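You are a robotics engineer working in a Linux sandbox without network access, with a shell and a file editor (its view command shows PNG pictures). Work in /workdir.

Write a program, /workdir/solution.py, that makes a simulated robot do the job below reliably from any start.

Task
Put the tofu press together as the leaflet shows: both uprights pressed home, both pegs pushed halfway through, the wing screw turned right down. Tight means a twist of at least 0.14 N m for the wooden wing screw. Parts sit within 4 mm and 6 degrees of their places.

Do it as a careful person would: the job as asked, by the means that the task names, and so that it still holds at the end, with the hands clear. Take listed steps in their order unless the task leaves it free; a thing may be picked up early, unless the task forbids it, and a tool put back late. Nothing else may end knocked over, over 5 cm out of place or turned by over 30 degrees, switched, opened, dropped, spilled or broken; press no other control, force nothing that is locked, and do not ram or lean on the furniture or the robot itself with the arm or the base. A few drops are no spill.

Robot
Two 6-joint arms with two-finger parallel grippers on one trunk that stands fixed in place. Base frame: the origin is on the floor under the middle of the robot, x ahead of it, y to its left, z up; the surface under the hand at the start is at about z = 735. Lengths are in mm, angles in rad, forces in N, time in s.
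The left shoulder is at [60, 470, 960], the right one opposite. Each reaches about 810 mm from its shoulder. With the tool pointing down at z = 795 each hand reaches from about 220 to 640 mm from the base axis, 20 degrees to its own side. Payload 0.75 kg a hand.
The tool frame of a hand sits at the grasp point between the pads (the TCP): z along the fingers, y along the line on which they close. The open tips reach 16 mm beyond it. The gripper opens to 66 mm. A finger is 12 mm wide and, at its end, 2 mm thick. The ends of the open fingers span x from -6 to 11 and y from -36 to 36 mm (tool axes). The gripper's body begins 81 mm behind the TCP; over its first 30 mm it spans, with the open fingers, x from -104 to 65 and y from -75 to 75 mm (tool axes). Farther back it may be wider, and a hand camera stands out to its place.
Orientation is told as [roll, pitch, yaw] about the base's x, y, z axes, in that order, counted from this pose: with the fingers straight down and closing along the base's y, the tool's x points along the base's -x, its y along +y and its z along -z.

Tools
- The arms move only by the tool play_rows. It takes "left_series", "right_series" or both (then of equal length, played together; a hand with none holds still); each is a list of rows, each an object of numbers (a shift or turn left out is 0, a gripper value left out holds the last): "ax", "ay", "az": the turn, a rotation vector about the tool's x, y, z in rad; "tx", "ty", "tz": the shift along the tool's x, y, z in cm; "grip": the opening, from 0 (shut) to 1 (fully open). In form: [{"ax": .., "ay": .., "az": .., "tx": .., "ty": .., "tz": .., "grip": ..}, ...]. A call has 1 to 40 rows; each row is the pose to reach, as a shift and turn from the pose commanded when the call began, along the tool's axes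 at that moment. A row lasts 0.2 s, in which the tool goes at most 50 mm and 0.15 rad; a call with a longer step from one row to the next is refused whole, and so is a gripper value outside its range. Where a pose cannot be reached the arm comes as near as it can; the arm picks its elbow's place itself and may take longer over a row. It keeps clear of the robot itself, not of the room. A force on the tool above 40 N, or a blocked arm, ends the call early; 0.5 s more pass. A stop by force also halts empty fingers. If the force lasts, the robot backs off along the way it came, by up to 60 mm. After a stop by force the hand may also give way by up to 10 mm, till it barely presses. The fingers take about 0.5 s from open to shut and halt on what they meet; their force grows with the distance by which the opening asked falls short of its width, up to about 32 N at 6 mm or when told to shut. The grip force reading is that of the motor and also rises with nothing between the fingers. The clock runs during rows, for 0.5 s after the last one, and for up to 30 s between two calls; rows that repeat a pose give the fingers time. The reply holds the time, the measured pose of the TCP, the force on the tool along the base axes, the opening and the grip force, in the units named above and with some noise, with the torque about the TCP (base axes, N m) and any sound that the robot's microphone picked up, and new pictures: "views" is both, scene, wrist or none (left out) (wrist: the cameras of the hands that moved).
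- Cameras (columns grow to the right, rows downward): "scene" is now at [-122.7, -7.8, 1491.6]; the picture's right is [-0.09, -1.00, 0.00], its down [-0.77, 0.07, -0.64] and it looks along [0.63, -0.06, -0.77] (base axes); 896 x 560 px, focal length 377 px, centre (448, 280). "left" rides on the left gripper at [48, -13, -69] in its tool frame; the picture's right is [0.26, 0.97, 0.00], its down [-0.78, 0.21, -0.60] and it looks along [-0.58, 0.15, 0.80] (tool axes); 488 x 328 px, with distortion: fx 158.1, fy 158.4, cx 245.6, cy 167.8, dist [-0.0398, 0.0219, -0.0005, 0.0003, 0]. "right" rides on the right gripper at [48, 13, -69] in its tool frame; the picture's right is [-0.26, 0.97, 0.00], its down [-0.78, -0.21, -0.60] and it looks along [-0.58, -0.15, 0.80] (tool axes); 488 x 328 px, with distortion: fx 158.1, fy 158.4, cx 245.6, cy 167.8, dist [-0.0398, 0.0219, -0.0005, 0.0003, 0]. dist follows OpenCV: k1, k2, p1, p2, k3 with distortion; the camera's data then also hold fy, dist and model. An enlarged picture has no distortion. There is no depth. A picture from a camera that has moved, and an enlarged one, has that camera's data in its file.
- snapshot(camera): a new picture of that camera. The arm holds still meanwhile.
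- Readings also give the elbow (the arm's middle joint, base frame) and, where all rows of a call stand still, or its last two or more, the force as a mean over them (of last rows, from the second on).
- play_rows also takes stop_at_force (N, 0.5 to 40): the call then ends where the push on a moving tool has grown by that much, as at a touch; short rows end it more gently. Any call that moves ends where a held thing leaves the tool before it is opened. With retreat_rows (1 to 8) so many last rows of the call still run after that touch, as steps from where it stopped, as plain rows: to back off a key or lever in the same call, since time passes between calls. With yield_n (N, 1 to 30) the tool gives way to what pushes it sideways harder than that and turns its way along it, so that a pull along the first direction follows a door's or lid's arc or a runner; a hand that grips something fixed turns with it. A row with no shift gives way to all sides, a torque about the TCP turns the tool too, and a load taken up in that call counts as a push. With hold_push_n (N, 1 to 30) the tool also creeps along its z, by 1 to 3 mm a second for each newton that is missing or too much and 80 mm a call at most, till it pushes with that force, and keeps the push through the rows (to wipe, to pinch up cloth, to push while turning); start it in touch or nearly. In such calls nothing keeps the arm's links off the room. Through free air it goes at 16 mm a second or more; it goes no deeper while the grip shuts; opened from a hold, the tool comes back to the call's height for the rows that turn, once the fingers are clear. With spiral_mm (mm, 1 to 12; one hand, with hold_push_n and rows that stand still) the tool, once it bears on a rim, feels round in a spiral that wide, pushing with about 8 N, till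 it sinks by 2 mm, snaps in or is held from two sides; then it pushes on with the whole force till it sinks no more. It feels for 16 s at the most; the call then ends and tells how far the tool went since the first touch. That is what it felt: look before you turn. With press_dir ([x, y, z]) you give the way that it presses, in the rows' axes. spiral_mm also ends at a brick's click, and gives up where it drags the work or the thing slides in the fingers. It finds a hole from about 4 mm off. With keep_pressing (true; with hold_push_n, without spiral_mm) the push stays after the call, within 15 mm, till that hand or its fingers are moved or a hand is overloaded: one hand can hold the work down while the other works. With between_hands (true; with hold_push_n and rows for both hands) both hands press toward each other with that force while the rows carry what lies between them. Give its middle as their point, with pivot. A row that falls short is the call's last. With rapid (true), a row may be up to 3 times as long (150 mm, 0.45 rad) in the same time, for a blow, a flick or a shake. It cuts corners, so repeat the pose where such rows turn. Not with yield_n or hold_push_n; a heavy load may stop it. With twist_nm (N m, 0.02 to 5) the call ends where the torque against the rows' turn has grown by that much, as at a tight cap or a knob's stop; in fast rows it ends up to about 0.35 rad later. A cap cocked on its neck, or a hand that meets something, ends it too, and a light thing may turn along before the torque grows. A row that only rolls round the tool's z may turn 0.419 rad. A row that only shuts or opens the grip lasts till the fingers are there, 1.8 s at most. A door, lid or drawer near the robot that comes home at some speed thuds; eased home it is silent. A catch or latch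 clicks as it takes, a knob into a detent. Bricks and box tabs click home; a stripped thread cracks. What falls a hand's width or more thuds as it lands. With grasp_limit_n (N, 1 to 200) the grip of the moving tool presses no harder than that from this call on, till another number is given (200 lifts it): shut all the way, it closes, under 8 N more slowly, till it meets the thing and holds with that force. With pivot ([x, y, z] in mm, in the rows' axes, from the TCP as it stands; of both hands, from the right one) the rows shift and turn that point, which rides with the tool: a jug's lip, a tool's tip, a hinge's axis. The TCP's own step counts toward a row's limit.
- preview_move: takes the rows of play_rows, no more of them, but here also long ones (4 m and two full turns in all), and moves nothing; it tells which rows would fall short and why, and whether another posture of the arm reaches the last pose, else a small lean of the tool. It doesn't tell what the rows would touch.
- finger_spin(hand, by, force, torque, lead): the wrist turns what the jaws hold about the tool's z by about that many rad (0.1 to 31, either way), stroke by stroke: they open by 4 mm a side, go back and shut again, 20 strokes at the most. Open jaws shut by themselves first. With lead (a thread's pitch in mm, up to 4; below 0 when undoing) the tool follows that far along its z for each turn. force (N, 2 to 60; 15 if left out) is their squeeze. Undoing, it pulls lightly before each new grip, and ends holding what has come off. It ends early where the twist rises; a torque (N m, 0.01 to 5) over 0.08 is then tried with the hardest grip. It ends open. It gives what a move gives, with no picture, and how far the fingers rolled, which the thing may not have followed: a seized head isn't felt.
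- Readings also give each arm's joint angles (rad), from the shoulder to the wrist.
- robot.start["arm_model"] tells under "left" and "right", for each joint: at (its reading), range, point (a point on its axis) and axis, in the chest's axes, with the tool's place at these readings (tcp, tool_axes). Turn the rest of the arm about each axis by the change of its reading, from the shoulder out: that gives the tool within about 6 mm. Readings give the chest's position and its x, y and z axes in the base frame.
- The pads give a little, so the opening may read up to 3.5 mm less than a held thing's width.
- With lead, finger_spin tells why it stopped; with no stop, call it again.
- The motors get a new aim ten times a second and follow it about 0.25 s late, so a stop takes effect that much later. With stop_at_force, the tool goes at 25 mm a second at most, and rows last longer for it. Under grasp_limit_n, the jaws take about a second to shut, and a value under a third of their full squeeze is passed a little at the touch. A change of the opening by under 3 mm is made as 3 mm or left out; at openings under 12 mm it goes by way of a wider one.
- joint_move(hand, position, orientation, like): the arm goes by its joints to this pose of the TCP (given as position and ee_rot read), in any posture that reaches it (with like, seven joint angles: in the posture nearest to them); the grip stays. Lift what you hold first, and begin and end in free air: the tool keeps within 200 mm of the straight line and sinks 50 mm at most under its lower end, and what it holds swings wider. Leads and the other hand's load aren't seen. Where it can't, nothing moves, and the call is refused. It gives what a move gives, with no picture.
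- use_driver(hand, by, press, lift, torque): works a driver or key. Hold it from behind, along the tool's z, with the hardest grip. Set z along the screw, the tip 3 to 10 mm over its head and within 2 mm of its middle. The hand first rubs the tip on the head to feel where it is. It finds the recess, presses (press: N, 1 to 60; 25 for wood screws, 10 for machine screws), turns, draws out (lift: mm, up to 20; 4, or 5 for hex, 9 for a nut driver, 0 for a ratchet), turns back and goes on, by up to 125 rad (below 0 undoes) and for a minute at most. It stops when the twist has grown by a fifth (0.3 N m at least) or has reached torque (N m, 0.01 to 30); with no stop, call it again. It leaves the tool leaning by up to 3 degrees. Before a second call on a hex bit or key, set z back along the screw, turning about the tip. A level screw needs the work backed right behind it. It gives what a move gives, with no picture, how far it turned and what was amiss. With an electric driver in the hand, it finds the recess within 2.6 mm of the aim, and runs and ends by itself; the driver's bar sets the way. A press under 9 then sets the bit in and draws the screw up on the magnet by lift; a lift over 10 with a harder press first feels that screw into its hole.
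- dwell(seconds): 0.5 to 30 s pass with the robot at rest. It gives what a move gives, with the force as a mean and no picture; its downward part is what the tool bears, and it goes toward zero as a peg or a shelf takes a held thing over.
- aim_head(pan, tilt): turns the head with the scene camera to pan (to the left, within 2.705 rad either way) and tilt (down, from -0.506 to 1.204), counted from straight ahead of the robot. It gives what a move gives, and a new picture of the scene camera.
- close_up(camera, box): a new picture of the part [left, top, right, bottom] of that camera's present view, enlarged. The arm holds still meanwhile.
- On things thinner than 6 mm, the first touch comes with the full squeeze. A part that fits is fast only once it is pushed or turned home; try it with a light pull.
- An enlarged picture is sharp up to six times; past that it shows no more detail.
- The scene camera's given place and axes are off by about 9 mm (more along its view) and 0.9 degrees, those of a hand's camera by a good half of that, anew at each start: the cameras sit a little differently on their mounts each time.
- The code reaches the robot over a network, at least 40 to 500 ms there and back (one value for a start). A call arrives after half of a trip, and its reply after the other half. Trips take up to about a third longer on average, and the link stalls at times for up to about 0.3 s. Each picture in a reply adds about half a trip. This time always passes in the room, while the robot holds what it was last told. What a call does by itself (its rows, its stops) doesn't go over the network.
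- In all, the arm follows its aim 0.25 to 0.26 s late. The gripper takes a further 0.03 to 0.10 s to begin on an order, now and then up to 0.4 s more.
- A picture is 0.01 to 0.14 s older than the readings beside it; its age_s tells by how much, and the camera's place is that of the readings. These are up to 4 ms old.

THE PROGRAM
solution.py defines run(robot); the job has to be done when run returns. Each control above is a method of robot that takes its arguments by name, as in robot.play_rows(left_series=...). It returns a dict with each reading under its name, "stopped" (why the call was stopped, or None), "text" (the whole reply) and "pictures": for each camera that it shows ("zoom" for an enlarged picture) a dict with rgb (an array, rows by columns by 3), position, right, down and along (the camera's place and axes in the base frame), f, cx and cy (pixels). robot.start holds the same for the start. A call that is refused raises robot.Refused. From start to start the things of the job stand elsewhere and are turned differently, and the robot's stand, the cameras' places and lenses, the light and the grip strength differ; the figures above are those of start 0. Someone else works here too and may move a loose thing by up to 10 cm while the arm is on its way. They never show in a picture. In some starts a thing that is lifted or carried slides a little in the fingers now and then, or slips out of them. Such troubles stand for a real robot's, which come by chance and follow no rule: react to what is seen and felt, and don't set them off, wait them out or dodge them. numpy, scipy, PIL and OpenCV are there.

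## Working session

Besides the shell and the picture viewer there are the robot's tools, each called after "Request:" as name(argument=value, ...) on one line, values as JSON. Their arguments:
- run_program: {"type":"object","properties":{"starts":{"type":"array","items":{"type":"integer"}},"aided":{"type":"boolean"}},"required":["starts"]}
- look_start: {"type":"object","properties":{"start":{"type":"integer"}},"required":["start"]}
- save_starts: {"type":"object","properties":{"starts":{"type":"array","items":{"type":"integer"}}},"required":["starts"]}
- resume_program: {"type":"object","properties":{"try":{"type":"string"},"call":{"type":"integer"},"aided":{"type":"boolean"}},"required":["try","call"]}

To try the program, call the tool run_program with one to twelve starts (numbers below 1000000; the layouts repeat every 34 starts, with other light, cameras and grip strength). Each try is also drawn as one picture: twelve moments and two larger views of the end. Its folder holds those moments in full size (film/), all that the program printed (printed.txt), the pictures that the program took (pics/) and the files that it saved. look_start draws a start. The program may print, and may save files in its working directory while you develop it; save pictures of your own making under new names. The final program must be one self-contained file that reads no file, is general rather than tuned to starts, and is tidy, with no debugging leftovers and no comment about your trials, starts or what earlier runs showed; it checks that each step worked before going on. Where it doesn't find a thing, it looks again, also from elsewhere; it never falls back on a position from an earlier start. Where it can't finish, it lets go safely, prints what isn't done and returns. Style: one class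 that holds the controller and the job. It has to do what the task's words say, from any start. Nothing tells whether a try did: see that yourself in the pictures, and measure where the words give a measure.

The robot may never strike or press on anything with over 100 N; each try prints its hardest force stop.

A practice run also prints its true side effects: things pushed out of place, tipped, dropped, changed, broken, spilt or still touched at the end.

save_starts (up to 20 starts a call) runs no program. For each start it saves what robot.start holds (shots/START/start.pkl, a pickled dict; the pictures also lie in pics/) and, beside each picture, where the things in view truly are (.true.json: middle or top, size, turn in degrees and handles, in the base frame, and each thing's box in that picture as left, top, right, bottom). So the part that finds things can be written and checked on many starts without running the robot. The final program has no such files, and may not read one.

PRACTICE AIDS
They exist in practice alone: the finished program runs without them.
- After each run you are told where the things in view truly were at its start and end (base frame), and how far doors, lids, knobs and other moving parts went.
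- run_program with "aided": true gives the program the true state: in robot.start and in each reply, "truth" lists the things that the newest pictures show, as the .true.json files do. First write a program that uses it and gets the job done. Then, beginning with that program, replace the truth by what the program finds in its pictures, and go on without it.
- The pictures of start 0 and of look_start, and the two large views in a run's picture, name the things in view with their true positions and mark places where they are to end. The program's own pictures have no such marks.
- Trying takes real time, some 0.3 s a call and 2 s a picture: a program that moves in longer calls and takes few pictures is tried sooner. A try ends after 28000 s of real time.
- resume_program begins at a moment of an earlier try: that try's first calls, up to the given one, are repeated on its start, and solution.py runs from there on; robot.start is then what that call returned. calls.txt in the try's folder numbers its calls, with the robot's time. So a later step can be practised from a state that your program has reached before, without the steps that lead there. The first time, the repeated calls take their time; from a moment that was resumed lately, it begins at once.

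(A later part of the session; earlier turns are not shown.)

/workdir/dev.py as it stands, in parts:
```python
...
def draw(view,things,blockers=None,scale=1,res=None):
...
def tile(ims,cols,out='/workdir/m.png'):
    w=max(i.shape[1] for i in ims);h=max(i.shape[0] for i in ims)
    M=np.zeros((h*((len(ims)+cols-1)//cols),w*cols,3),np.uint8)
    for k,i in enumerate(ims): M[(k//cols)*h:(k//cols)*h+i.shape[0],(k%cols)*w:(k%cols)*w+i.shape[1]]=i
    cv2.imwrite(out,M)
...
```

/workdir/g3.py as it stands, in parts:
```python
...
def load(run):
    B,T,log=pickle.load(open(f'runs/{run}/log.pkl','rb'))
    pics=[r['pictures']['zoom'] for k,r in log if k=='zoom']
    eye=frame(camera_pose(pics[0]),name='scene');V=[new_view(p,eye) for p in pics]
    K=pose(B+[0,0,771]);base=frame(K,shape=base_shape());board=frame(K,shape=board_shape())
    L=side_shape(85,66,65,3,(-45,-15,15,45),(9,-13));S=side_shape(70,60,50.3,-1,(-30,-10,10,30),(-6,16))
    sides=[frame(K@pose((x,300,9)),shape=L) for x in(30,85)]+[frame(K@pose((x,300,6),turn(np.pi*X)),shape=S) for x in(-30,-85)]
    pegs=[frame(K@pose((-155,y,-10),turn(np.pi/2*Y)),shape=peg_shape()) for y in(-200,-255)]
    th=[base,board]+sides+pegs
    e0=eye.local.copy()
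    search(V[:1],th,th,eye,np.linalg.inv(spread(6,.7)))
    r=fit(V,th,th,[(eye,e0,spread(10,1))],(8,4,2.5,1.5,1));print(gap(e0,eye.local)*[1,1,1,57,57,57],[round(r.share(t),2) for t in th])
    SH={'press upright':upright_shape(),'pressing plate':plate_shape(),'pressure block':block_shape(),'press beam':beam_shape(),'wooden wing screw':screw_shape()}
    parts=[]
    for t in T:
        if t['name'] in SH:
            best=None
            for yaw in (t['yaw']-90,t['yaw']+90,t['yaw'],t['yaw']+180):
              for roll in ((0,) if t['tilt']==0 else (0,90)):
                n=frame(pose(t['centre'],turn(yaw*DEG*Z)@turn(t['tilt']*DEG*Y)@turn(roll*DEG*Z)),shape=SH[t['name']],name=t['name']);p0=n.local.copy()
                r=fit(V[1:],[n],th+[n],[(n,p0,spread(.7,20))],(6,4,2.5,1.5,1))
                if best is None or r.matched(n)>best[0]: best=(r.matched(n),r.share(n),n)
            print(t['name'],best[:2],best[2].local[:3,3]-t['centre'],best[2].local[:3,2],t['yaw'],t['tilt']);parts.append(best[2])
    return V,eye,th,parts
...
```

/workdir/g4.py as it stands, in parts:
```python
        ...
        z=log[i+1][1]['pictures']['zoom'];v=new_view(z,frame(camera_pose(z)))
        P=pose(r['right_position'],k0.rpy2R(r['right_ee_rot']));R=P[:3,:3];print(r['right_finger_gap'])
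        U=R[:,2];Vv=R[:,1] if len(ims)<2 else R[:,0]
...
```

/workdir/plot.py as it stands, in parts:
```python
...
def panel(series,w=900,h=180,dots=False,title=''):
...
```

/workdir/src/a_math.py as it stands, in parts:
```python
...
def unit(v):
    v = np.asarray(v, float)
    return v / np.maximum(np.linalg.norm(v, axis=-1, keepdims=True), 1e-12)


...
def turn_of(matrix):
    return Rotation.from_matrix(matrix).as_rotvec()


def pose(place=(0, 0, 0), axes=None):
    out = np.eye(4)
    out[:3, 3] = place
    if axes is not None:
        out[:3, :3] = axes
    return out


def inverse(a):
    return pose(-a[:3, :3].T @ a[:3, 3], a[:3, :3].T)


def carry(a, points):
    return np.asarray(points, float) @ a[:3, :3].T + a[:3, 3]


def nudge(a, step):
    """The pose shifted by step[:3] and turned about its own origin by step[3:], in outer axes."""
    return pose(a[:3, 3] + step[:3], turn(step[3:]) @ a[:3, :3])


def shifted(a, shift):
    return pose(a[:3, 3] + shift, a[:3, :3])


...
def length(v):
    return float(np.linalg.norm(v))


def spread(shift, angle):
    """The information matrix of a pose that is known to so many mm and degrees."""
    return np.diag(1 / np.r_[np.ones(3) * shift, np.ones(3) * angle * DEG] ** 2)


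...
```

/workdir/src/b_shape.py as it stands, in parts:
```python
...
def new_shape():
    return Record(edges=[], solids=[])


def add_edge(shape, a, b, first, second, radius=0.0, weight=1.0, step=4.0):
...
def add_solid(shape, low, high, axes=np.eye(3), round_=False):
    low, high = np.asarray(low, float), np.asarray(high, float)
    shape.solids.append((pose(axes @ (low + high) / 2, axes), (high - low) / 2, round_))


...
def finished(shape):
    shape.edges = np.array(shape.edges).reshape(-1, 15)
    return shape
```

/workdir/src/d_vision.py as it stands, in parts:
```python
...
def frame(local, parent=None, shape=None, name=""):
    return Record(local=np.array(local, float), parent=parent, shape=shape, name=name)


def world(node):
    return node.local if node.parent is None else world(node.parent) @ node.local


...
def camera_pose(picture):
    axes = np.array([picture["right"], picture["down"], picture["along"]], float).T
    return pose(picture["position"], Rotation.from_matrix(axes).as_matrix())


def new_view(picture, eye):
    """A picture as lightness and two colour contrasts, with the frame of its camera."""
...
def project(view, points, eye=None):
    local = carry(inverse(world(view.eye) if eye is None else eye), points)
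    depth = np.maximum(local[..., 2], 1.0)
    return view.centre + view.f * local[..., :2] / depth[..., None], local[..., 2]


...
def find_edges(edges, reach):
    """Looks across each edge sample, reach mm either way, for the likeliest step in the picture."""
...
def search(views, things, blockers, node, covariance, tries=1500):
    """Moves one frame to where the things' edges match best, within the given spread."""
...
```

View /workdir/m.png

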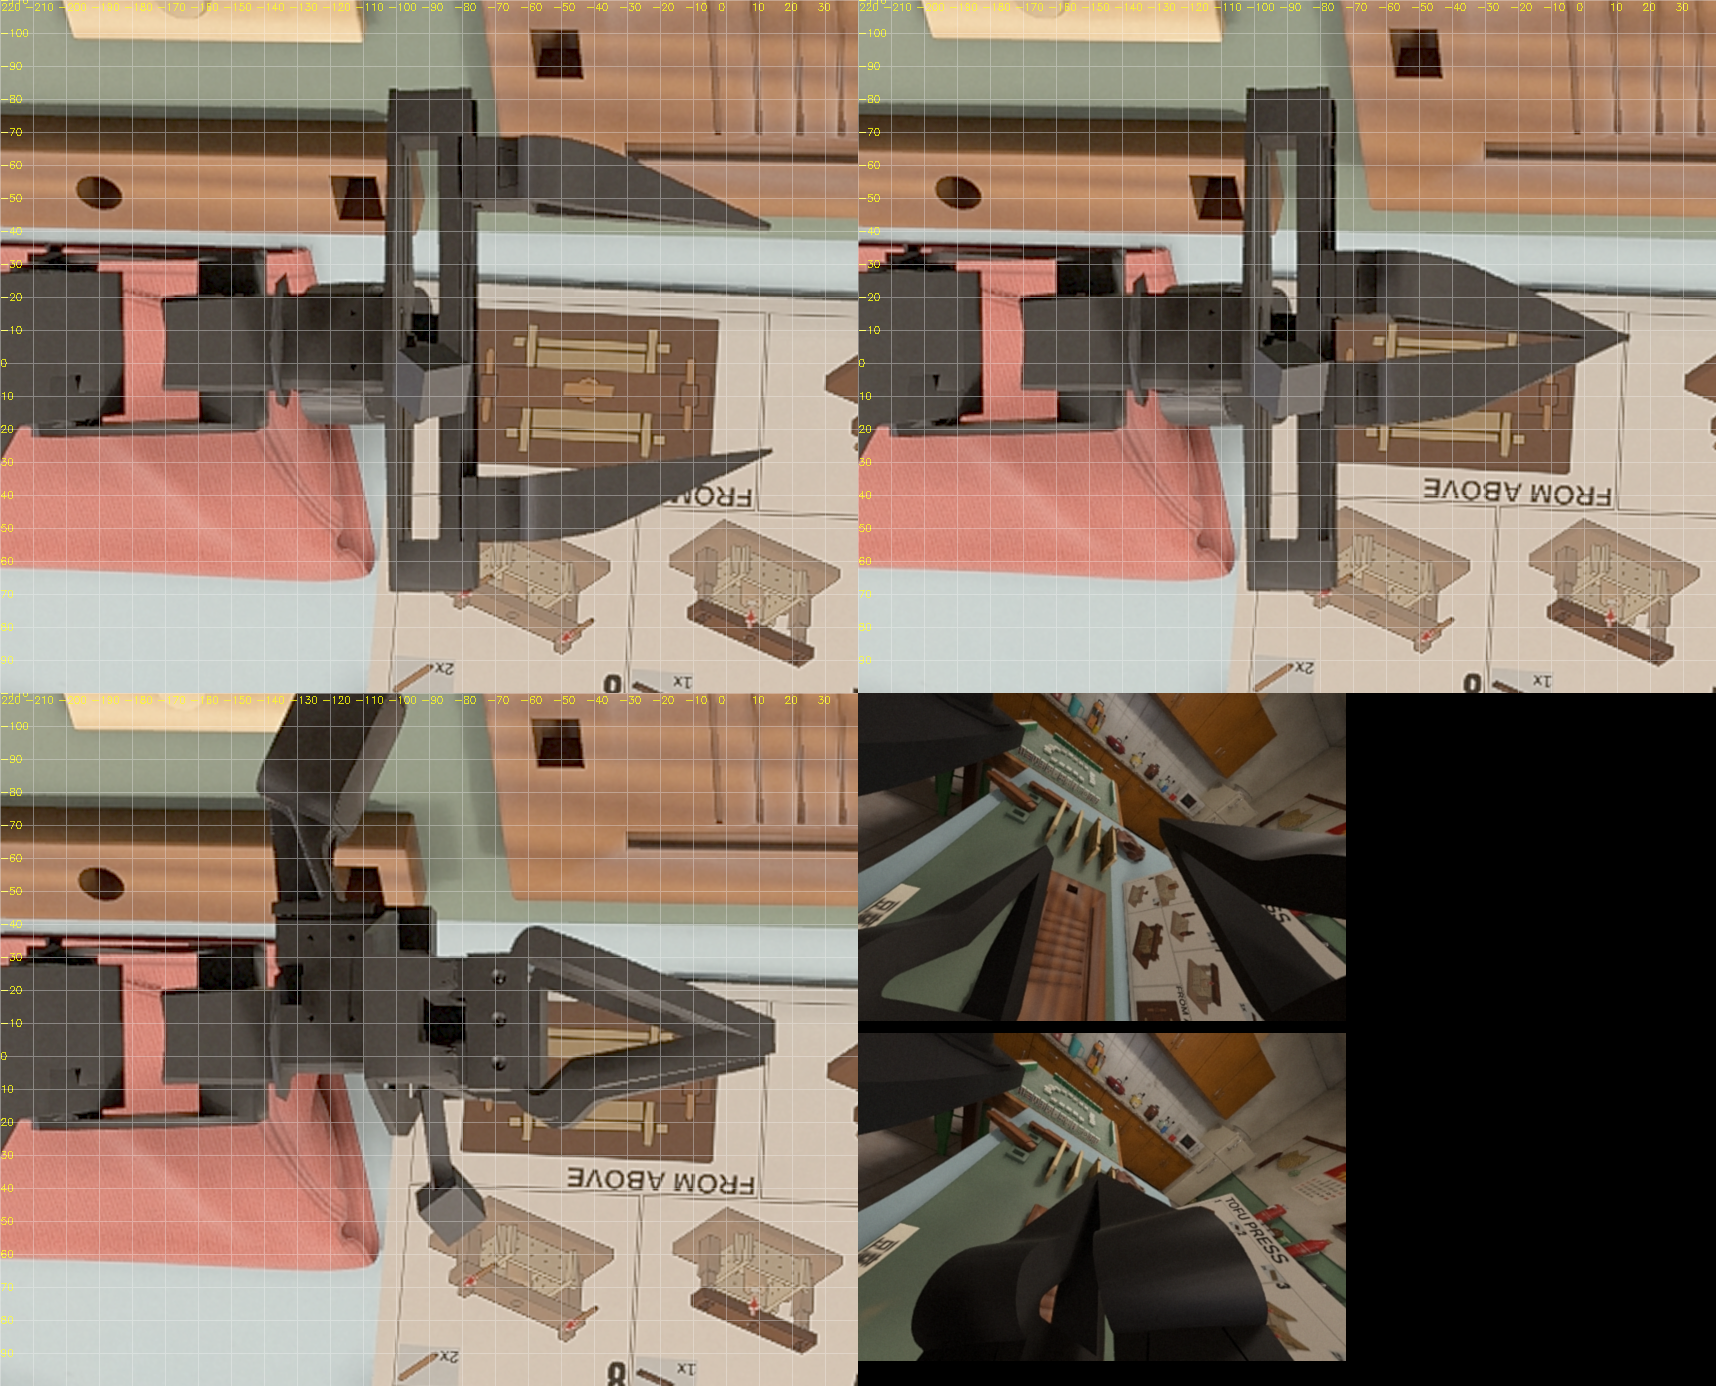

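```bash
cd /workdir; cat >> src/c_parts.py <<'E'

def hand_shape(opening):
    """The gripper in tool axes: tapered fingers with their edges, rails, motor and cameras."""
    s = new_shape()

    def section(z):
        back = 16 - z
        return 5.2 + 0.31 * back, opening / 2 + 0.3 + 0.08 * back, opening / 2 + 2.2 + 0.37 * back

    for k in (-1, 1):
        levels = (16, 8, 0, -10, -22, -36, -56)
        for top, bottom in zip(levels, levels[1:]):
            wide, _, outer = section(0.25 * top + 0.75 * bottom)
            inner, outer = section(top)[1], min(outer, opening / 2 + 28)
            add_solid(s, (-wide, min(k * inner, k * outer), bottom), (wide, max(k * inner, k * outer), top))
        add_solid(s, (-24, k * (opening / 2 + 18) - 10, -77), (24, k * (opening / 2 + 18) + 10, -56))
    add_solid(s, (-23, -76, -103), (23, 76, -77))
    add_solid(s, (-42, -26, -200), (24, 26, -103))
    add_solid(s, (-118, -24, -145), (-42, 24, -98))
    add_solid(s, (20, -26, -96), (62, 26, -76))
    return finished(s)

E
cat > src/e_arm.py <<'E'

# ---------------------------------------------------------------- arm geometry

TOOL_DOWN = np.diag([-1.0, 1.0, -1.0])


def read_pose(reply, side):
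    axes = Rotation.from_euler("xyz", reply[side + "_ee_rot"]).as_matrix() @ TOOL_DOWN
    return pose(reply[side + "_position"], axes)


def about(axis, angle):
    """Turns about a main axis by an array of angles."""
    c, s = np.cos(angle), np.sin(angle)
    out = np.zeros(np.shape(angle) + (3, 3))
    i, j = (axis + 1) % 3, (axis + 2) % 3
    out[..., axis, axis] = 1
    out[..., i, i], out[..., j, j], out[..., j, i], out[..., i, j] = c, c, s, -s
    return out


def arm_geometry(model, chest):
    """Link lengths, limits and joint senses of one arm from the robot's own description."""
    used = [0, 1, 3, 4, 5, 6]
    points, at = np.array(model["point"], float)[used], np.array(model["at"])[used]
    sense = float(np.sign(model["axis"][0][2]))
    upper = (about(2, sense * at[0]) @ about(1, at[1])).T @ (points[2] - points[1])
    return Record(shoulder=points[1] + np.round(chest), sense=sense, upper=upper * [1, 0, 1],
                  fore=length(points[4] - points[2]), hand=length(model["tcp"] - points[4]),
                  limits=np.array(model["range"], float)[used])


def forward(arm, q):
    """The tool pose and each joint's axis and point; q may be an array of postures."""
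    q = np.asarray(q, float)
    axes, place = np.broadcast_to(np.eye(3), q.shape[:-1] + (3, 3)), arm.shoulder + 0 * q[..., :3]
    links = (0 * Z, arm.upper, arm.fore * Z, 0 * Z, 0 * Z, arm.hand * Z)
    spins, points = [], []
    for j, axis in enumerate((2, 1, 1, 2, 1, 2)):
        sense = arm.sense if axis == 2 else 1.0
        spins.append(sense * axes[..., axis])
        points.append(place)
        axes = axes @ about(axis, sense * q[..., j])
        place = place + axes @ links[j]
    tool = np.zeros(q.shape[:-1] + (4, 4))
    tool[..., :3, :3], tool[..., :3, 3], tool[..., 3, 3] = axes, place, 1
    return tool, np.stack(spins, -2), np.stack(points, -2)


def jacobian(arm, q):
    tool, spins, points = forward(arm, q)
    return np.c_[np.cross(spins, tool[:3, 3] - points), spins].T


def backward(arm, tool, flip=False):
    """The joint angles for a tool pose (or an array of them) and the reach that is left, in mm."""
    axes = tool[..., :3, :3]
    wrist = tool[..., :3, 3] - arm.hand * axes[..., 2] - arm.shoulder
    upper, lean = length(arm.upper), np.arctan2(arm.upper[0], arm.upper[2])
    far = np.linalg.norm(wrist, axis=-1)
    bend = np.arccos(np.clip((far ** 2 - upper ** 2 - arm.fore ** 2) / (2 * upper * arm.fore), -1, 1))
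    waist = np.arctan2(wrist[..., 1], wrist[..., 0])
    lift = (np.arctan2(np.hypot(wrist[..., 0], wrist[..., 1]), wrist[..., 2]) - lean
            - np.arctan2(arm.fore * np.sin(bend), upper + arm.fore * np.cos(bend)))
    m = np.swapaxes(about(2, waist) @ about(1, lift + bend + lean), -1, -2) @ axes
    sign = -1.0 if flip else 1.0
    roll = np.arctan2(sign * m[..., 1, 2], sign * m[..., 0, 2])
    spin = np.arctan2(sign * m[..., 2, 1], -sign * m[..., 2, 0])
    pitch = sign * np.arccos(np.clip(m[..., 2, 2], -1, 1))
    q = np.stack([arm.sense * waist, lift, bend + lean, arm.sense * roll, pitch, arm.sense * spin], -1)
    return q, upper + arm.fore - far

E
cat > g5.py <<'E'
from g3 import *
def undist(p):
    K=np.array([[p['f'],0,p['cx']-.5],[0,p['fy'],p['cy']-.5],[0,0,1]]);f=p['f']*1.5;K2=np.array([[f,0,365.5],[0,f,245.5],[0,0,1]])
    m=cv2.initUndistortRectifyMap(K,np.array(p['dist']),None,K2,(732,492),cv2.CV_32FC2)[0]
    return dict(p,rgb=cv2.remap(p['rgb'],m,None,cv2.INTER_CUBIC),f=f,cx=366,cy=246)
st=pickle.load(open('shots/0/start.pkl','rb'))
ARMS={h:arm_geometry(st['arm_model'][h],st['chest position']) for h in('left','right')}
if __name__=='__main__':
  run=sys.argv[1]
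  B,T,log=pickle.load(open(f'runs/{run}/log.pkl','rb'))
  V,eye,th,parts=load(run);th=th+[p for p in parts if p.name in('pressing plate','press beam','pressure block')]
  out=[];ims=[]
  for h in('right','left'):
    arm=ARMS[h];D=np.zeros(6);n=0
    for k,r in log:
        if k!=h: continue
        P=read_pose(r,h);q=backward(arm,P)[0];pic=r['pictures'][h];M=inverse(P)@camera_pose(pic)
        J=jacobian(arm,q);P0=forward(arm,q+D)[0]
        hand=frame(P0,shape=hand_shape(66));cam=frame(M,hand,name=h);v=new_view(undist(pic),cam)
        sg=np.array([.3,.3,.3,1,1,1])*DEG*(2.5 if n<2 else 1.2);C=J@np.diag(sg**2)@J.T+np.diag([6,6,6,1e-4,1e-4,1e-4])
        search([v],th,th+[hand],hand,C)
        res=fit([v],th,th+[hand],[(hand,P0,spread(20,5))],(6,4,2.5,1.5,1.2))
        sh=res.share(*th);dq=backward(arm,hand.local)[0]-q
        if sh>.6: n+=1;D=D+(dq-D)/n;D[3:]=np.clip(D[3:],-.08,.08)
        out.append(dict(h=h,q=q,P=P,M=M,cam=world(cam),cov=res.covariance,share=sh,F=r[h+'_wrist_force'],T=r[h+'_wrist_torque']))
        if len(out)%6==0: print(h,round(sh,2),int(res.matched(*th)),gap(P,hand.local)*[1,1,1,57,57,57],np.sqrt(np.diag(res.covariance))*[1,1,1,57,57,57],M[:3,3])
        if len(out) in(1,9,50,60): ims.append(draw(v,th,th+[hand]))
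  pickle.dump(out,open(f'cal_{run}.pkl','wb'));tile(ims,2);print(np.array([o['share'] for o in out]))
E
sed -i "s/for k,r in log if k=='zoom'\]/for k,r in log[:9] if k=='zoom']/; s/print(t\['name'\],best.*t\['tilt'\]);//" g3.py; time python3 g5.py 008_start18
```

```text
[ 1.86  1.57 -0.18 -0.17 -0.09  0.33] [np.float64(0.84), np.float64(0.67), np.float64(0.81), np.float64(0.75), np.float64(0.79), np.float64(0.8), np.float64(0.64), np.float64(0.68)]
right 0.68 1164 [-1.56  0.55 -5.3  -0.02 -0.99  3.34] [0.38 0.2  0.35 0.03 0.09 0.02] [ 48.01  11.83 -68.39]
right 0.67 463 [-3.05  3.01 -4.15  0.57 -0.66  3.03] [0.35 0.3  0.31 0.06 0.1  0.02] [ 48.78  11.95 -68.43]
right 0.62 553 [-0.08  2.33 -5.36  0.26 -1.75  3.4 ] [0.43 0.54 0.62 0.1  0.12 0.06] [ 49.    12.17 -68.24]
right 0.69 337 [ 0.35 -1.6  -3.85  0.11 -0.65  3.58] [0.51 0.68 0.28 0.21 0.15 0.06] [ 46.87  13.34 -68.28]
right 0.66 515 [ 0.42  1.99 -5.11 -0.2  -2.35  2.94] [0.37 0.41 0.27 0.07 0.09 0.03] [ 47.24  11.79 -68.89]
right 0.72 566 [-1.43  3.38 -3.92  0.27 -1.18  3.02] [0.44 0.26 0.15 0.05 0.13 0.02] [ 47.07  11.8  -68.52]
right 0.76 389 [-3.48  0.59 -4.01 -0.74 -1.64  3.36] [0.79 0.35 0.24 0.09 0.22 0.04] [ 47.85  11.79 -68.21]
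right 0.83 486 [-2.58  3.67 -1.23 -0.9  -2.57  2.94] [1.05 0.39 0.24 0.07 0.26 0.03] [ 46.77  12.51 -68.58]
left 0.58 675 [ 3.12  7.58 -0.74  0.96  1.73  2.61] [0.49 0.49 0.43 0.1  0.11 0.07] [ 46.59 -12.48 -69.41]
left 0.57 651 [11.31 11.94 -1.29 -0.15  0.87  4.48] [0.45 0.56 0.41 0.11 0.12 0.07] [ 47.39 -13.57 -69.22]
left 0.62 905 [ 1.89  5.51 -2.12  0.67  2.83  2.9 ] [0.26 0.18 0.27 0.03 0.08 0.03] [ 48.67 -11.67 -69.83]
left 0.59 482 [1.7  4.21 1.28 0.68 3.23 2.46] [0.45 0.29 0.44 0.06 0.14 0.05] [ 47.39 -11.65 -70.04]
left 0.64 568 [1.35 4.74 1.78 0.83 2.2  2.71] [0.49 0.4  0.28 0.09 0.13 0.06] [ 47.62 -11.35 -69.66]
left 0.58 833 [5.51 4.7  1.82 1.68 2.57 2.65] [0.36 0.38 0.34 0.05 0.1  0.04] [ 47.24 -11.44 -69.62]
left 0.56 468 [3.   5.35 0.48 1.14 2.72 3.08] [0.38 0.68 0.44 0.18 0.11 0.08] [ 46.4  -11.65 -69.78]
left 0.59 529 [ 3.84  7.61 -2.37  0.46  2.35  3.03] [0.34 0.34 0.26 0.09 0.1  0.06] [ 46.61 -12.6  -69.48]
[0.64 0.65 0.74 0.69 0.69 0.68 0.65 0.68 0.71 0.67 0.67 0.67 0.7  0.71 0.62 0.61 0.61 0.62 0.65 0.64 0.67 0.68 0.69 0.69 0.71 0.65 0.65 0.67 0.65 0.66 0.66 0.65 0.67
 0.72 0.73 0.72 0.67 0.67 0.58 0.77 0.76 0.76 0.62 0.71 0.63 0.83 0.84 0.83 0.6  0.68 0.72 0.58 0.58 0.58 0.66 0.67 0.66 0.55 0.57 0.57 0.66 0.62 0.51 0.63 0.63 0.62
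 0.72 0.6  0.69 0.59 0.58 0.59 0.58 0.71 0.66 0.64 0.63 0.64 0.59 0.7  0.67 0.58 0.59 0.58 0.67 0.59 0.58 0.53 0.53 0.56 0.69 0.56 0.59 0.58 0.59 0.59]
real	1m4.267s
user	1m3.892s
sys	0m0.978s
```

View /workdir/m.png

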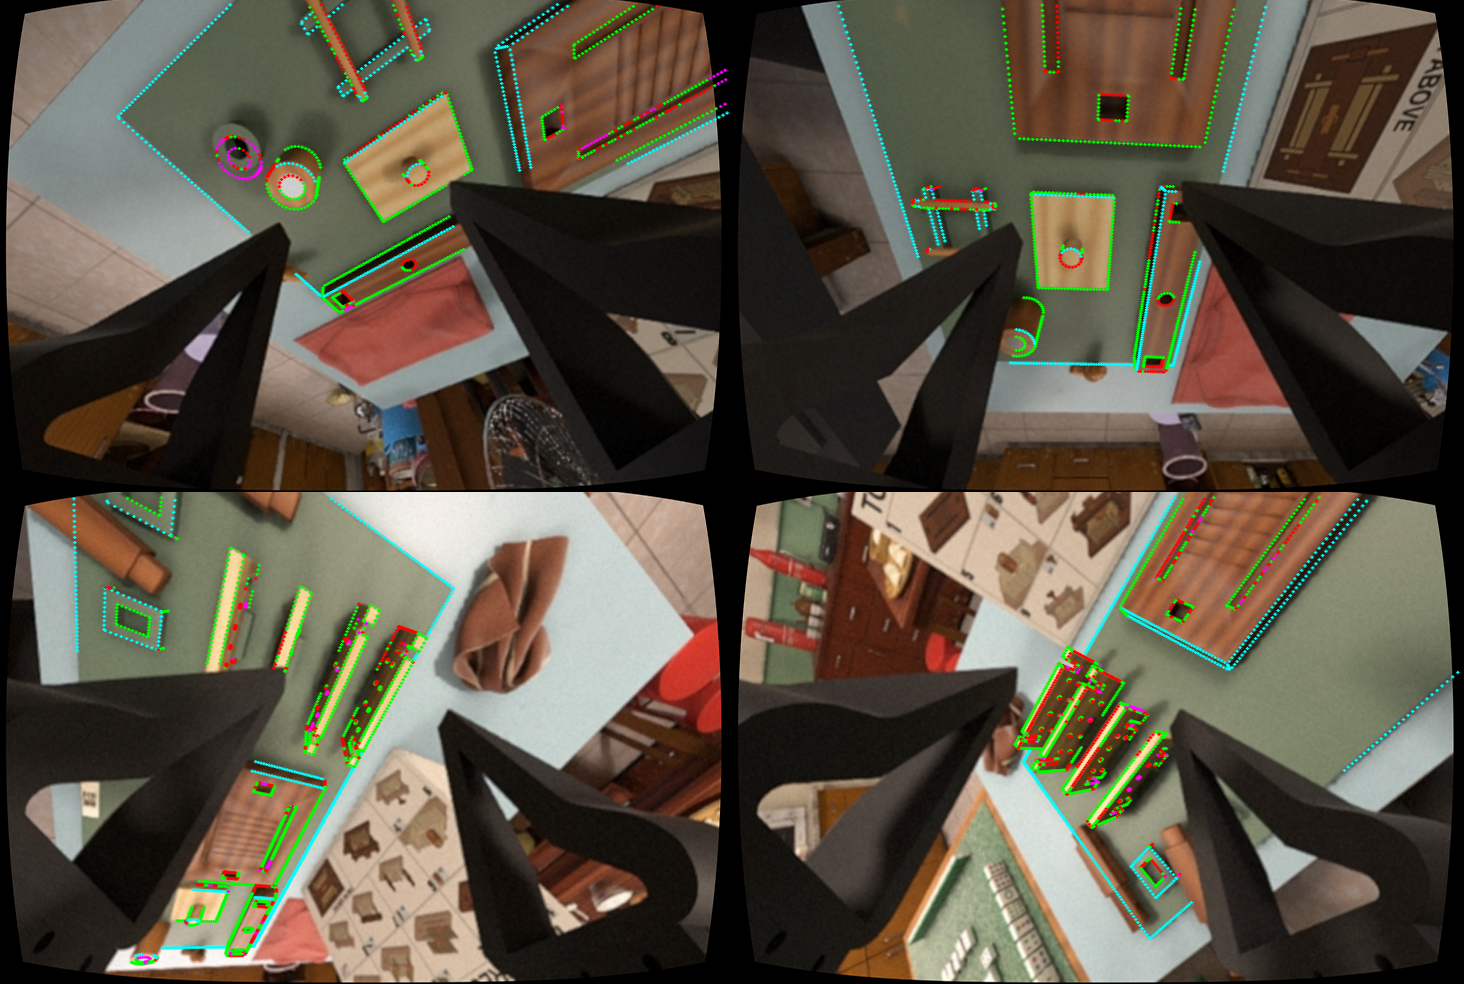

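```bash
cd /workdir; python3 g5.py 008_start1 >/dev/null; cat > g6.py <<'E'
from g5 import *
from scipy.optimize import least_squares
from plot import *
def torques(arm,q):
    tool,sp,pt=forward(arm,q)
    ms=[(1,(pt[1]+pt[2])/2,1.0),(2,(pt[2]+pt[3])/2,1.0),(5,carry(tool,[-15,0,-125]),0.9)]
    t=np.zeros(6)
    for j0,c,m in ms:
        for j in range(j0+1): t[j]+=sp[j]@np.cross(c-pt[j],-9.81*m*Z)/1000
    return t
rows=[]
for run in('008_start18','008_start1'):
  out=pickle.load(open(f'cal_{run}.pkl','rb'))
  for h in('right','left'):
    arm=ARMS[h];O=[o for o in out if o['h']==h and o['share']>.45]
    M0=O[0]['M'].copy();M0[:3,3]=np.mean([o['M'][:3,3] for o in O],0)
    TAU=np.array([torques(arm,o['q']) for o in O])
    for mode in range(4):
        def model(x,i):
            d=x[6:12].copy()
            if mode>=1: d+=x[12:18]*TAU[i]
            if mode>=2: d+=x[18:24]*np.tanh(TAU[i]/.03)
            P=forward(arm,O[i]['q']+d)[0]
            if mode>=3: P=nudge(P,np.r_[x[24:27],0,0,0])
            return P@nudge(M0,x[:6])
        def f(x):
            r=[gap(model(x,i),O[i]['cam'])/[.7,.7,.7,.003,.003,.003] for i in range(len(O))]
            return np.r_[np.ravel(r),x/np.r_[[6]*3,[.01]*3,[.05]*18,[5]*3]]
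        s=least_squares(f,np.zeros(27),loss='soft_l1');x=s.x
        r=np.array([gap(model(x,i),O[i]['cam']) for i in range(len(O))])
        print(run,h,mode,'rms',r.std(0)*[1,1,1,57,57,57])
        if mode>=2: print('  mount',x[:6]*[1,1,1,57,57,57],'off',x[6:12]*57,'\n  flex',x[12:18]*57,'lash',x[18:24]*57,x[24:])
    Mt=nudge(M0,x[:6]);dq=np.array([backward(arm,shifted(o['cam']@inverse(Mt),-x[24:]))[0]-o['q'] for o in O])*57.3
    rows.append(np.hstack([panel([(TAU[:,j] if j else np.array([o['q'][0] for o in O]),dq[:,j])],280,220,dots=True,title=f'{h} {j}') for j in range(6)]))
cv2.imwrite('m.png',np.vstack(rows))
E
python3 g6.py
```

```text
008_start18 right 0 rms [2.22 1.21 0.83 0.17 0.39 0.14]
008_start18 right 1 rms [2.18 1.19 0.8  0.18 0.39 0.15]
008_start18 right 2 rms [2.17 1.19 0.81 0.18 0.38 0.14]
  mount [-0.64  0.99  3.45  0.23  0.11 -0.09] off [ 0.31 -0.15  0.12 -0.66 -0.93 -2.73] 
  flex [ 0.   -0.    0.09  0.33 -0.74 -0.23] lash [-0.   -0.15  0.12 -0.04  0.06 -0.1 ] [0. 0. 0.]
008_start18 right 3 rms [1.94 1.17 0.83 0.17 0.4  0.13]
  mount [-0.41  0.96  1.36  0.25  0.12 -0.09] off [ 0.07 -0.15 -0.21 -0.68 -0.41 -2.95] 
  flex [ 0.   -0.    0.13 -0.02 -0.96  0.77] lash [-0.   -0.15 -0.21  0.    0.06 -0.03] [-1.85  1.45 -4.62]
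008_start18 left 0 rms [1.48 1.76 1.14 0.22 0.34 0.17]
008_start18 left 1 rms [1.39 1.73 0.86 0.28 0.31 0.16]
008_start18 left 2 rms [1.41 1.78 0.85 0.26 0.3  0.16]
  mount [-1.43 -0.39 -1.83  0.01  0.1  -0.04] off [-1.11  0.66 -0.27  1.26  2.75  1.13] 
  flex [-0.   -0.04 -0.18 -0.26 -1.4   4.32] lash [ 0.    0.66 -0.27 -0.06  0.23 -0.06] [0. 0. 0.]
008_start18 left 3 rms [1.13 1.23 0.78 0.17 0.24 0.14]
  mount [-0.4  -0.17 -0.18  0.12 -0.12 -0.06] off [-0.52  0.11  0.09  1.28  2.39  1.7 ] 
  flex [-0.    0.   -0.03  0.47 -0.86  0.28] lash [-0.    0.11  0.09 -0.04  0.12 -0.03] [7.69 0.32 2.44]
008_start1 right 0 rms [1.33 0.86 0.81 0.13 0.24 0.1 ]
008_start1 right 1 rms [1.33 0.83 0.77 0.13 0.24 0.09]
008_start1 right 2 rms [1.33 0.83 0.77 0.13 0.24 0.09]
  mount [ 0.82 -2.59  1.76 -0.26  0.23 -0.03] off [ 0.58  0.28 -0.49 -1.55  0.53 -1.49] 
  flex [ 0.   -0.03  0.08  0.03 -0.01  1.48] lash [-0.    0.28 -0.49  0.    0.03 -0.14] [0. 0. 0.]
008_start1 right 3 rms [1.2  0.82 0.78 0.14 0.25 0.09]
  mount [ 0.9  -2.7   1.08 -0.25  0.23 -0.04] off [ 0.48 -0.05 -0.32 -1.55  0.73 -1.58] 
  flex [ 0.    0.    0.04 -0.06 -0.12  2.67] lash [ 0.   -0.05 -0.32  0.02  0.04 -0.15] [ 0.69  1.69 -2.98]
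008_start1 left 0 rms [0.87 0.91 0.79 0.15 0.21 0.13]
008_start1 left 1 rms [0.89 0.91 0.72 0.15 0.21 0.13]
008_start1 left 2 rms [0.9  0.91 0.72 0.15 0.2  0.14]
  mount [-8.18  6.93  7.55  0.19  0.01 -0.03] off [-0.57  0.02  0.58  1.31  0.09  0.07] 
  flex [ 0.   -0.01 -0.3  -0.06  0.08  1.68] lash [ 0.    0.02  0.58  0.04 -0.01 -0.04] [0. 0. 0.]
008_start1 left 3 rms [0.9  0.89 0.73 0.12 0.19 0.13]
  mount [-7.8   6.93  8.48  0.2  -0.03 -0.03] off [-0.38 -0.28  0.88  1.32 -0.07  0.23] 
  flex [-0.    0.02 -0.31  0.19  0.1   0.3 ] lash [-0.   -0.28  0.88  0.03 -0.02 -0.01] [2.89 0.4  0.72]
```

View /workdir/m.png

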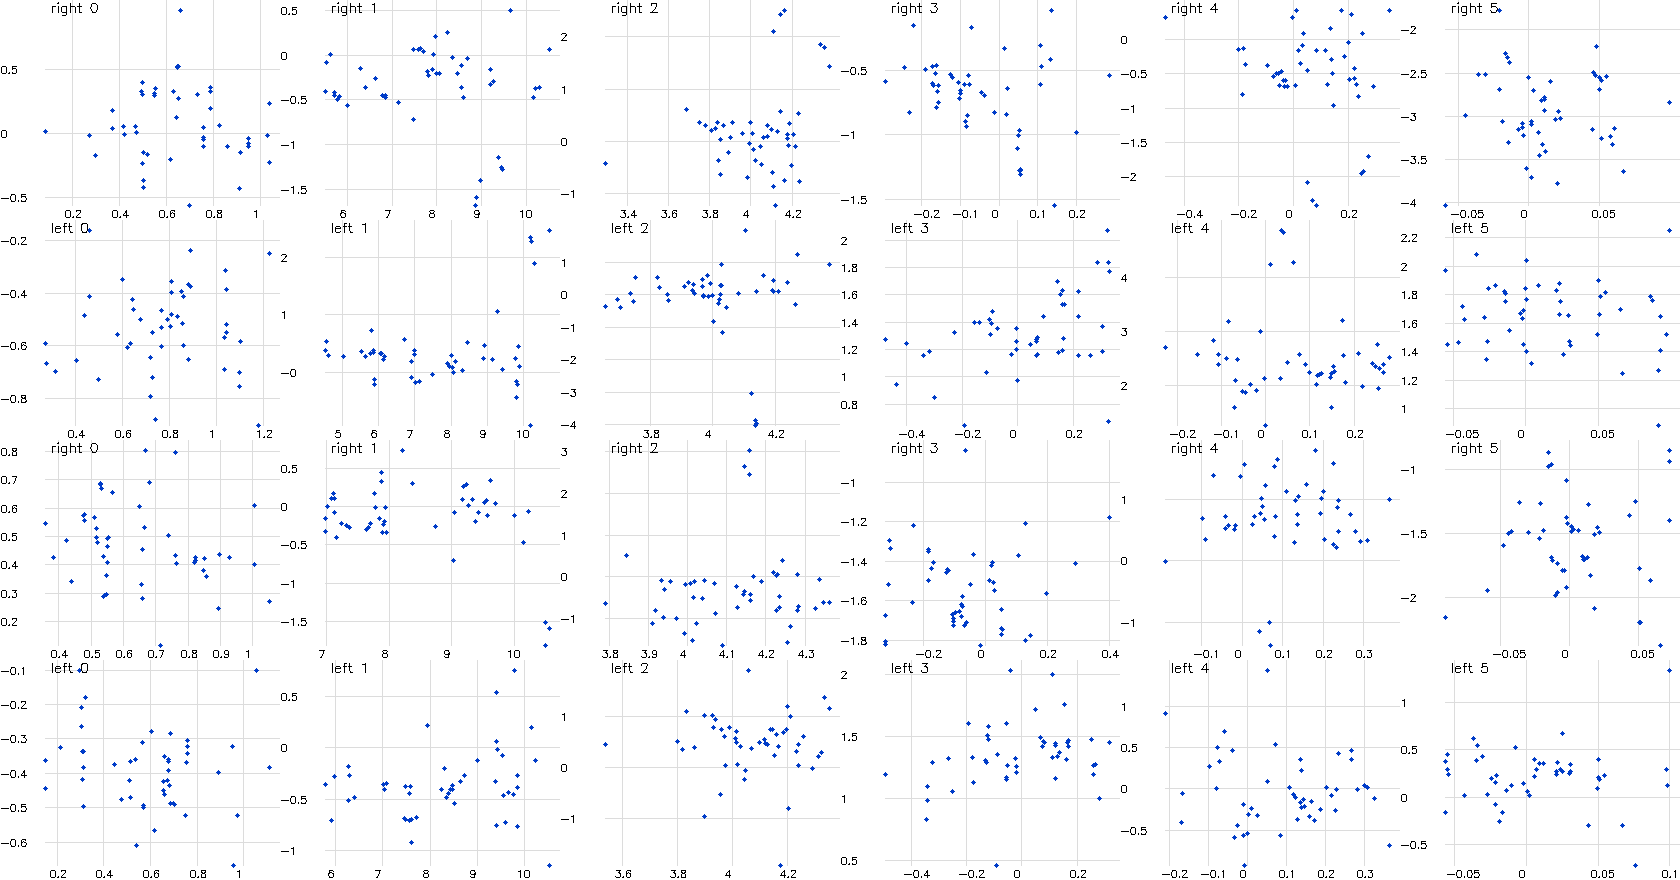

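```bash
cd /workdir; cat > g7.py <<'E'
from g5 import *
from scipy.optimize import least_squares
MT={('008_start18','right'):[-0.41,0.96,1.36,0.25,0.12,-0.09],('008_start18','left'):[-0.4,-0.17,-0.18,0.12,-0.12,-0.06],('008_start1','right'):[0.9,-2.7,1.08,-0.25,0.23,-0.04],('008_start1','left'):[-7.8,6.93,8.48,0.2,-0.03,-0.03]}
def finger(par,opening):
    s=new_shape();xa,xb,sa,sb,yi,yo,si,so,zt=par
    for k in(-1,1):
        def c(i,j,z):
            b=16-z;return np.array([(xa+sa*b,xb+sb*b)[i],k*(opening/2+(yi+si*b,yo+so*b)[j]),z])
        nx=[unit([-1,0,-sa]),unit([1,0,sb])];ny=[unit([0,-k,-si]),unit([0,k,so])]
        for i in(0,1):
            for j in(0,1): add_edge(s,c(i,j,zt),c(i,j,-22),nx[i],ny[j],step=2)
            add_edge(s,c(i,0,zt),c(i,1,zt),nx[i],Z,step=1);add_edge(s,c(0,i,zt),c(1,i,zt),ny[i],Z,step=1.5)
    return finished(s)
par0=np.array([-5.2,5.2,-.31,.31,.3,2.2,.08,.37,16])
if __name__=='__main__':
  ims=[];data=[]
  for (run,h),m in MT.items():
    out=[o for o in pickle.load(open(f'cal_{run}.pkl','rb')) if o['h']==h];M0=out[0]['M'].copy();M0[:3,3]=np.mean([o['M'][:3,3] for o in out],0)
    print(run,h,M0[:3,3],turn_of(M0[:3,:3]))
    M=nudge(M0,np.array(m)*[1,1,1,1/57.3,1/57.3,1/57.3])
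    B,T,log=pickle.load(open(f'runs/{run}/log.pkl','rb'))
    pics=[r['pictures'][h] for k,r in log if k==h]
    p=dict(pics[0],rgb=np.percentile([p['rgb'] for p in pics],80,axis=0).astype(np.uint8))
    cam=frame(M,name=h);v=new_view(undist(p),cam);hand=frame(pose(),shape=finger(par0,66))
    v.rgb=(255*(v.rgb/255)**.6).astype(np.uint8)
    ims.append(draw(v,[hand],[hand],2.2)[300:800,400:1300]);data.append((M0,M,undist(p)))
  tile(ims,2);pickle.dump(data,open('fing.pkl','wb'))
E
python3 g7.py
```

```text
008_start18 right [ 47.75  12.11 -68.55] [-0.45 -0.58  1.76]
008_start18 left [ 47.29 -12.23 -69.77] [-0.54 -0.42  1.27]
008_start1 right [ 47.31  12.32 -68.51] [-0.45 -0.58  1.76]
008_start1 left [ 48.19 -12.14 -69.87] [-0.54 -0.42  1.26]
```

View /workdir/m.png

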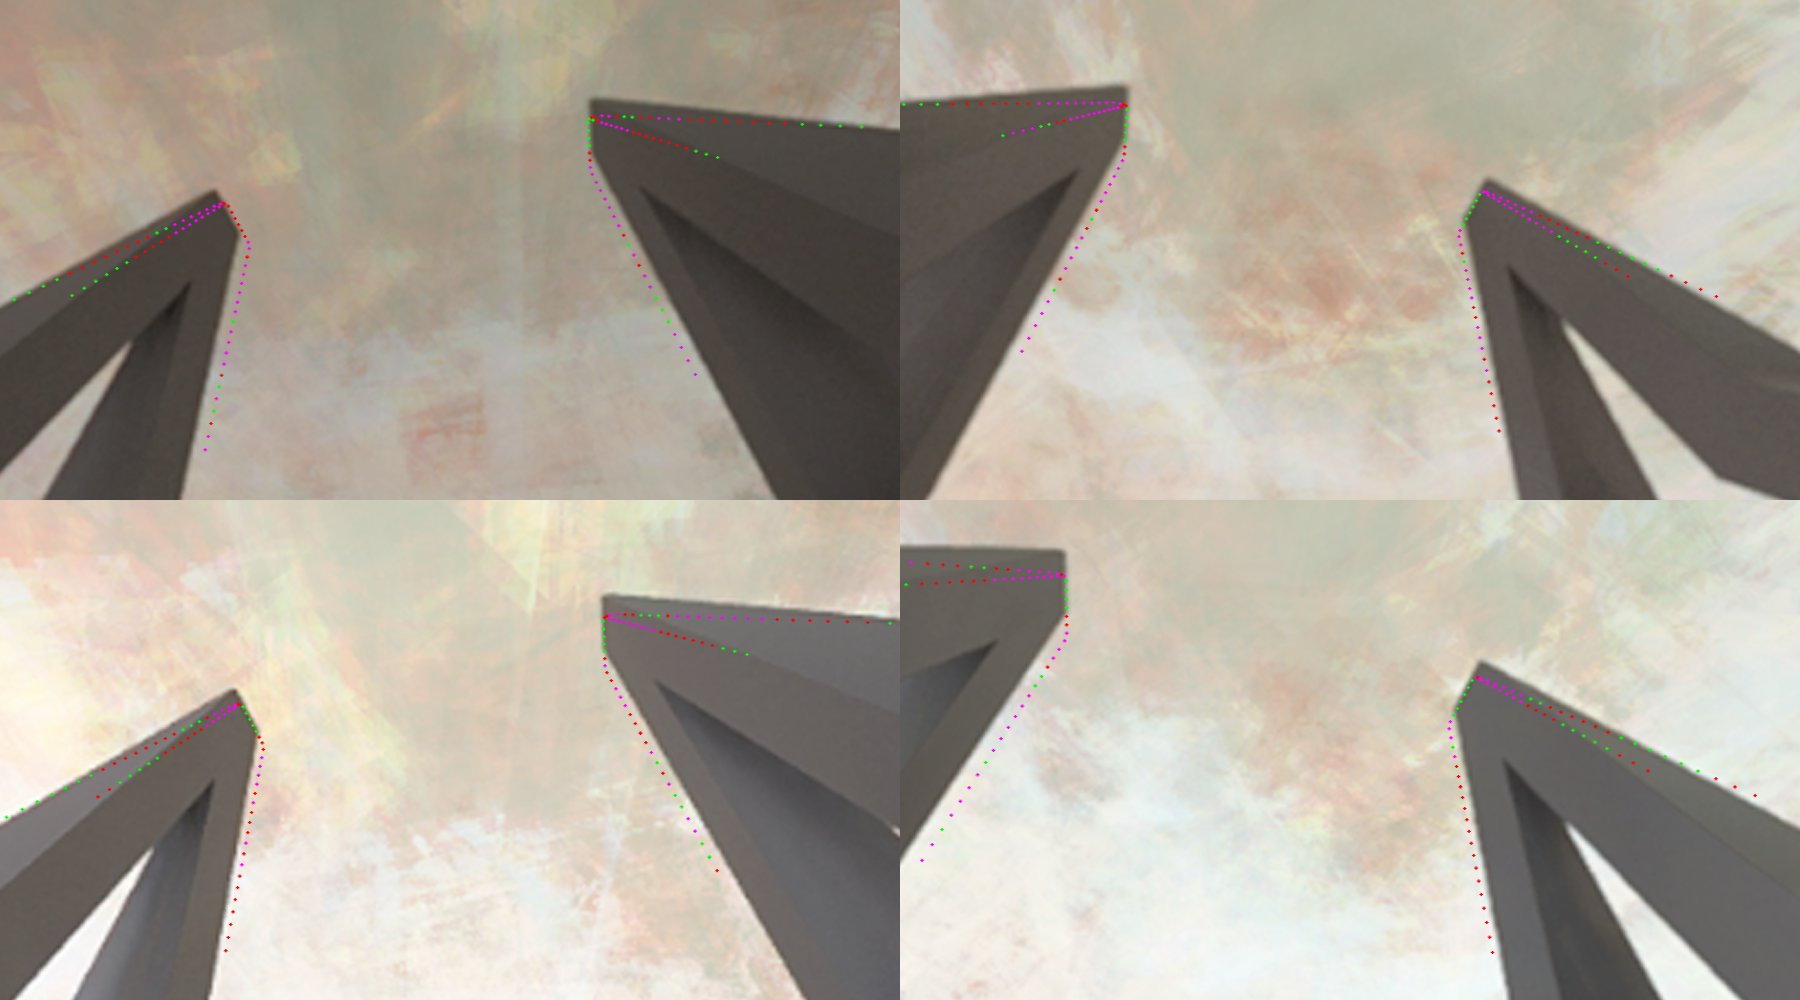

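```bash
cd /workdir; cat > g8.py <<'E'
from g7 import *
data=pickle.load(open('fing.pkl','rb'))
def pts(par,opening=66):
    xa,xb,sa,sb,yi,yo,si,so,zt=par;P=[];Tn=[]
    for k in(-1,1):
        def c(i,j,z):
            b=16-z;return np.array([(xa+sa*b,xb+sb*b)[i],k*(opening/2+(yi+si*b,yo+so*b)[j]),z])
        for a,b,n in((c(0,0,zt),c(0,0,-25),14),(c(1,1,zt),c(1,1,-20),14),(c(0,0,zt),c(1,0,zt),8)):
            for s in np.linspace(.12,.88,n): P.append(a+(b-a)*s);Tn.append(unit(b-a))
    return np.array(P),np.array(Tn)
V=[new_view(p,frame(M)) for M0,M,p in data]
p0=np.array([-3.5,9.5,-.33,.24,.5,2.5,.08,.37,16]);x=np.zeros(9+24)
sg=np.r_[3,3,.1,.1,1,.5,.015,.04,.5,np.tile([.8,.8,1.2,.003,.003,.003],4)]
for reach in(4,3,2,1,1):
    G=[]
    for i,v in enumerate(V):
        P,Tn=pts(p0+x[:9]);E=nudge(data[i][1],x[9+6*i:15+6*i]);px,d=project(v,P,E);a=unit(project(v,P+.5*Tn,E)[0]-px)
        g=Record(view=v,pixels=px,normal=np.c_[a[:,1],-a[:,0]],scale=v.f/d);find_edges(g,reach);G.append(g)
    def f(x):
        P,_=pts(p0+x[:9])
        return np.r_[np.concatenate([((project(g.view,P,nudge(data[i][1],x[9+6*i:15+6*i]))[0]-g.target)*g.normal).sum(1)*(g.strength>0)/.7 for i,g in enumerate(G)]),x/sg]
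    s=least_squares(f,x,loss='soft_l1');x=s.x
np.set_printoptions(precision=3)
print(p0+x[:9],np.std(s.fun[:-33]));print(x[9:].reshape(4,6)*[1,1,1,57,57,57])
E
python3 g8.py
```

```text
[-1.271  8.196 -0.343  0.209  0.194  2.72   0.09   0.41  15.923] 0.19817734608071236
[[-0.502 -0.219  1.509 -0.045  0.     0.004]
 [ 0.294  0.241 -0.021  0.134  0.011 -0.279]
 [-0.002  0.063 -0.663 -0.081  0.038  0.36 ]
 [ 0.11  -0.171 -0.201 -0.006 -0.053 -0.61 ]]
```

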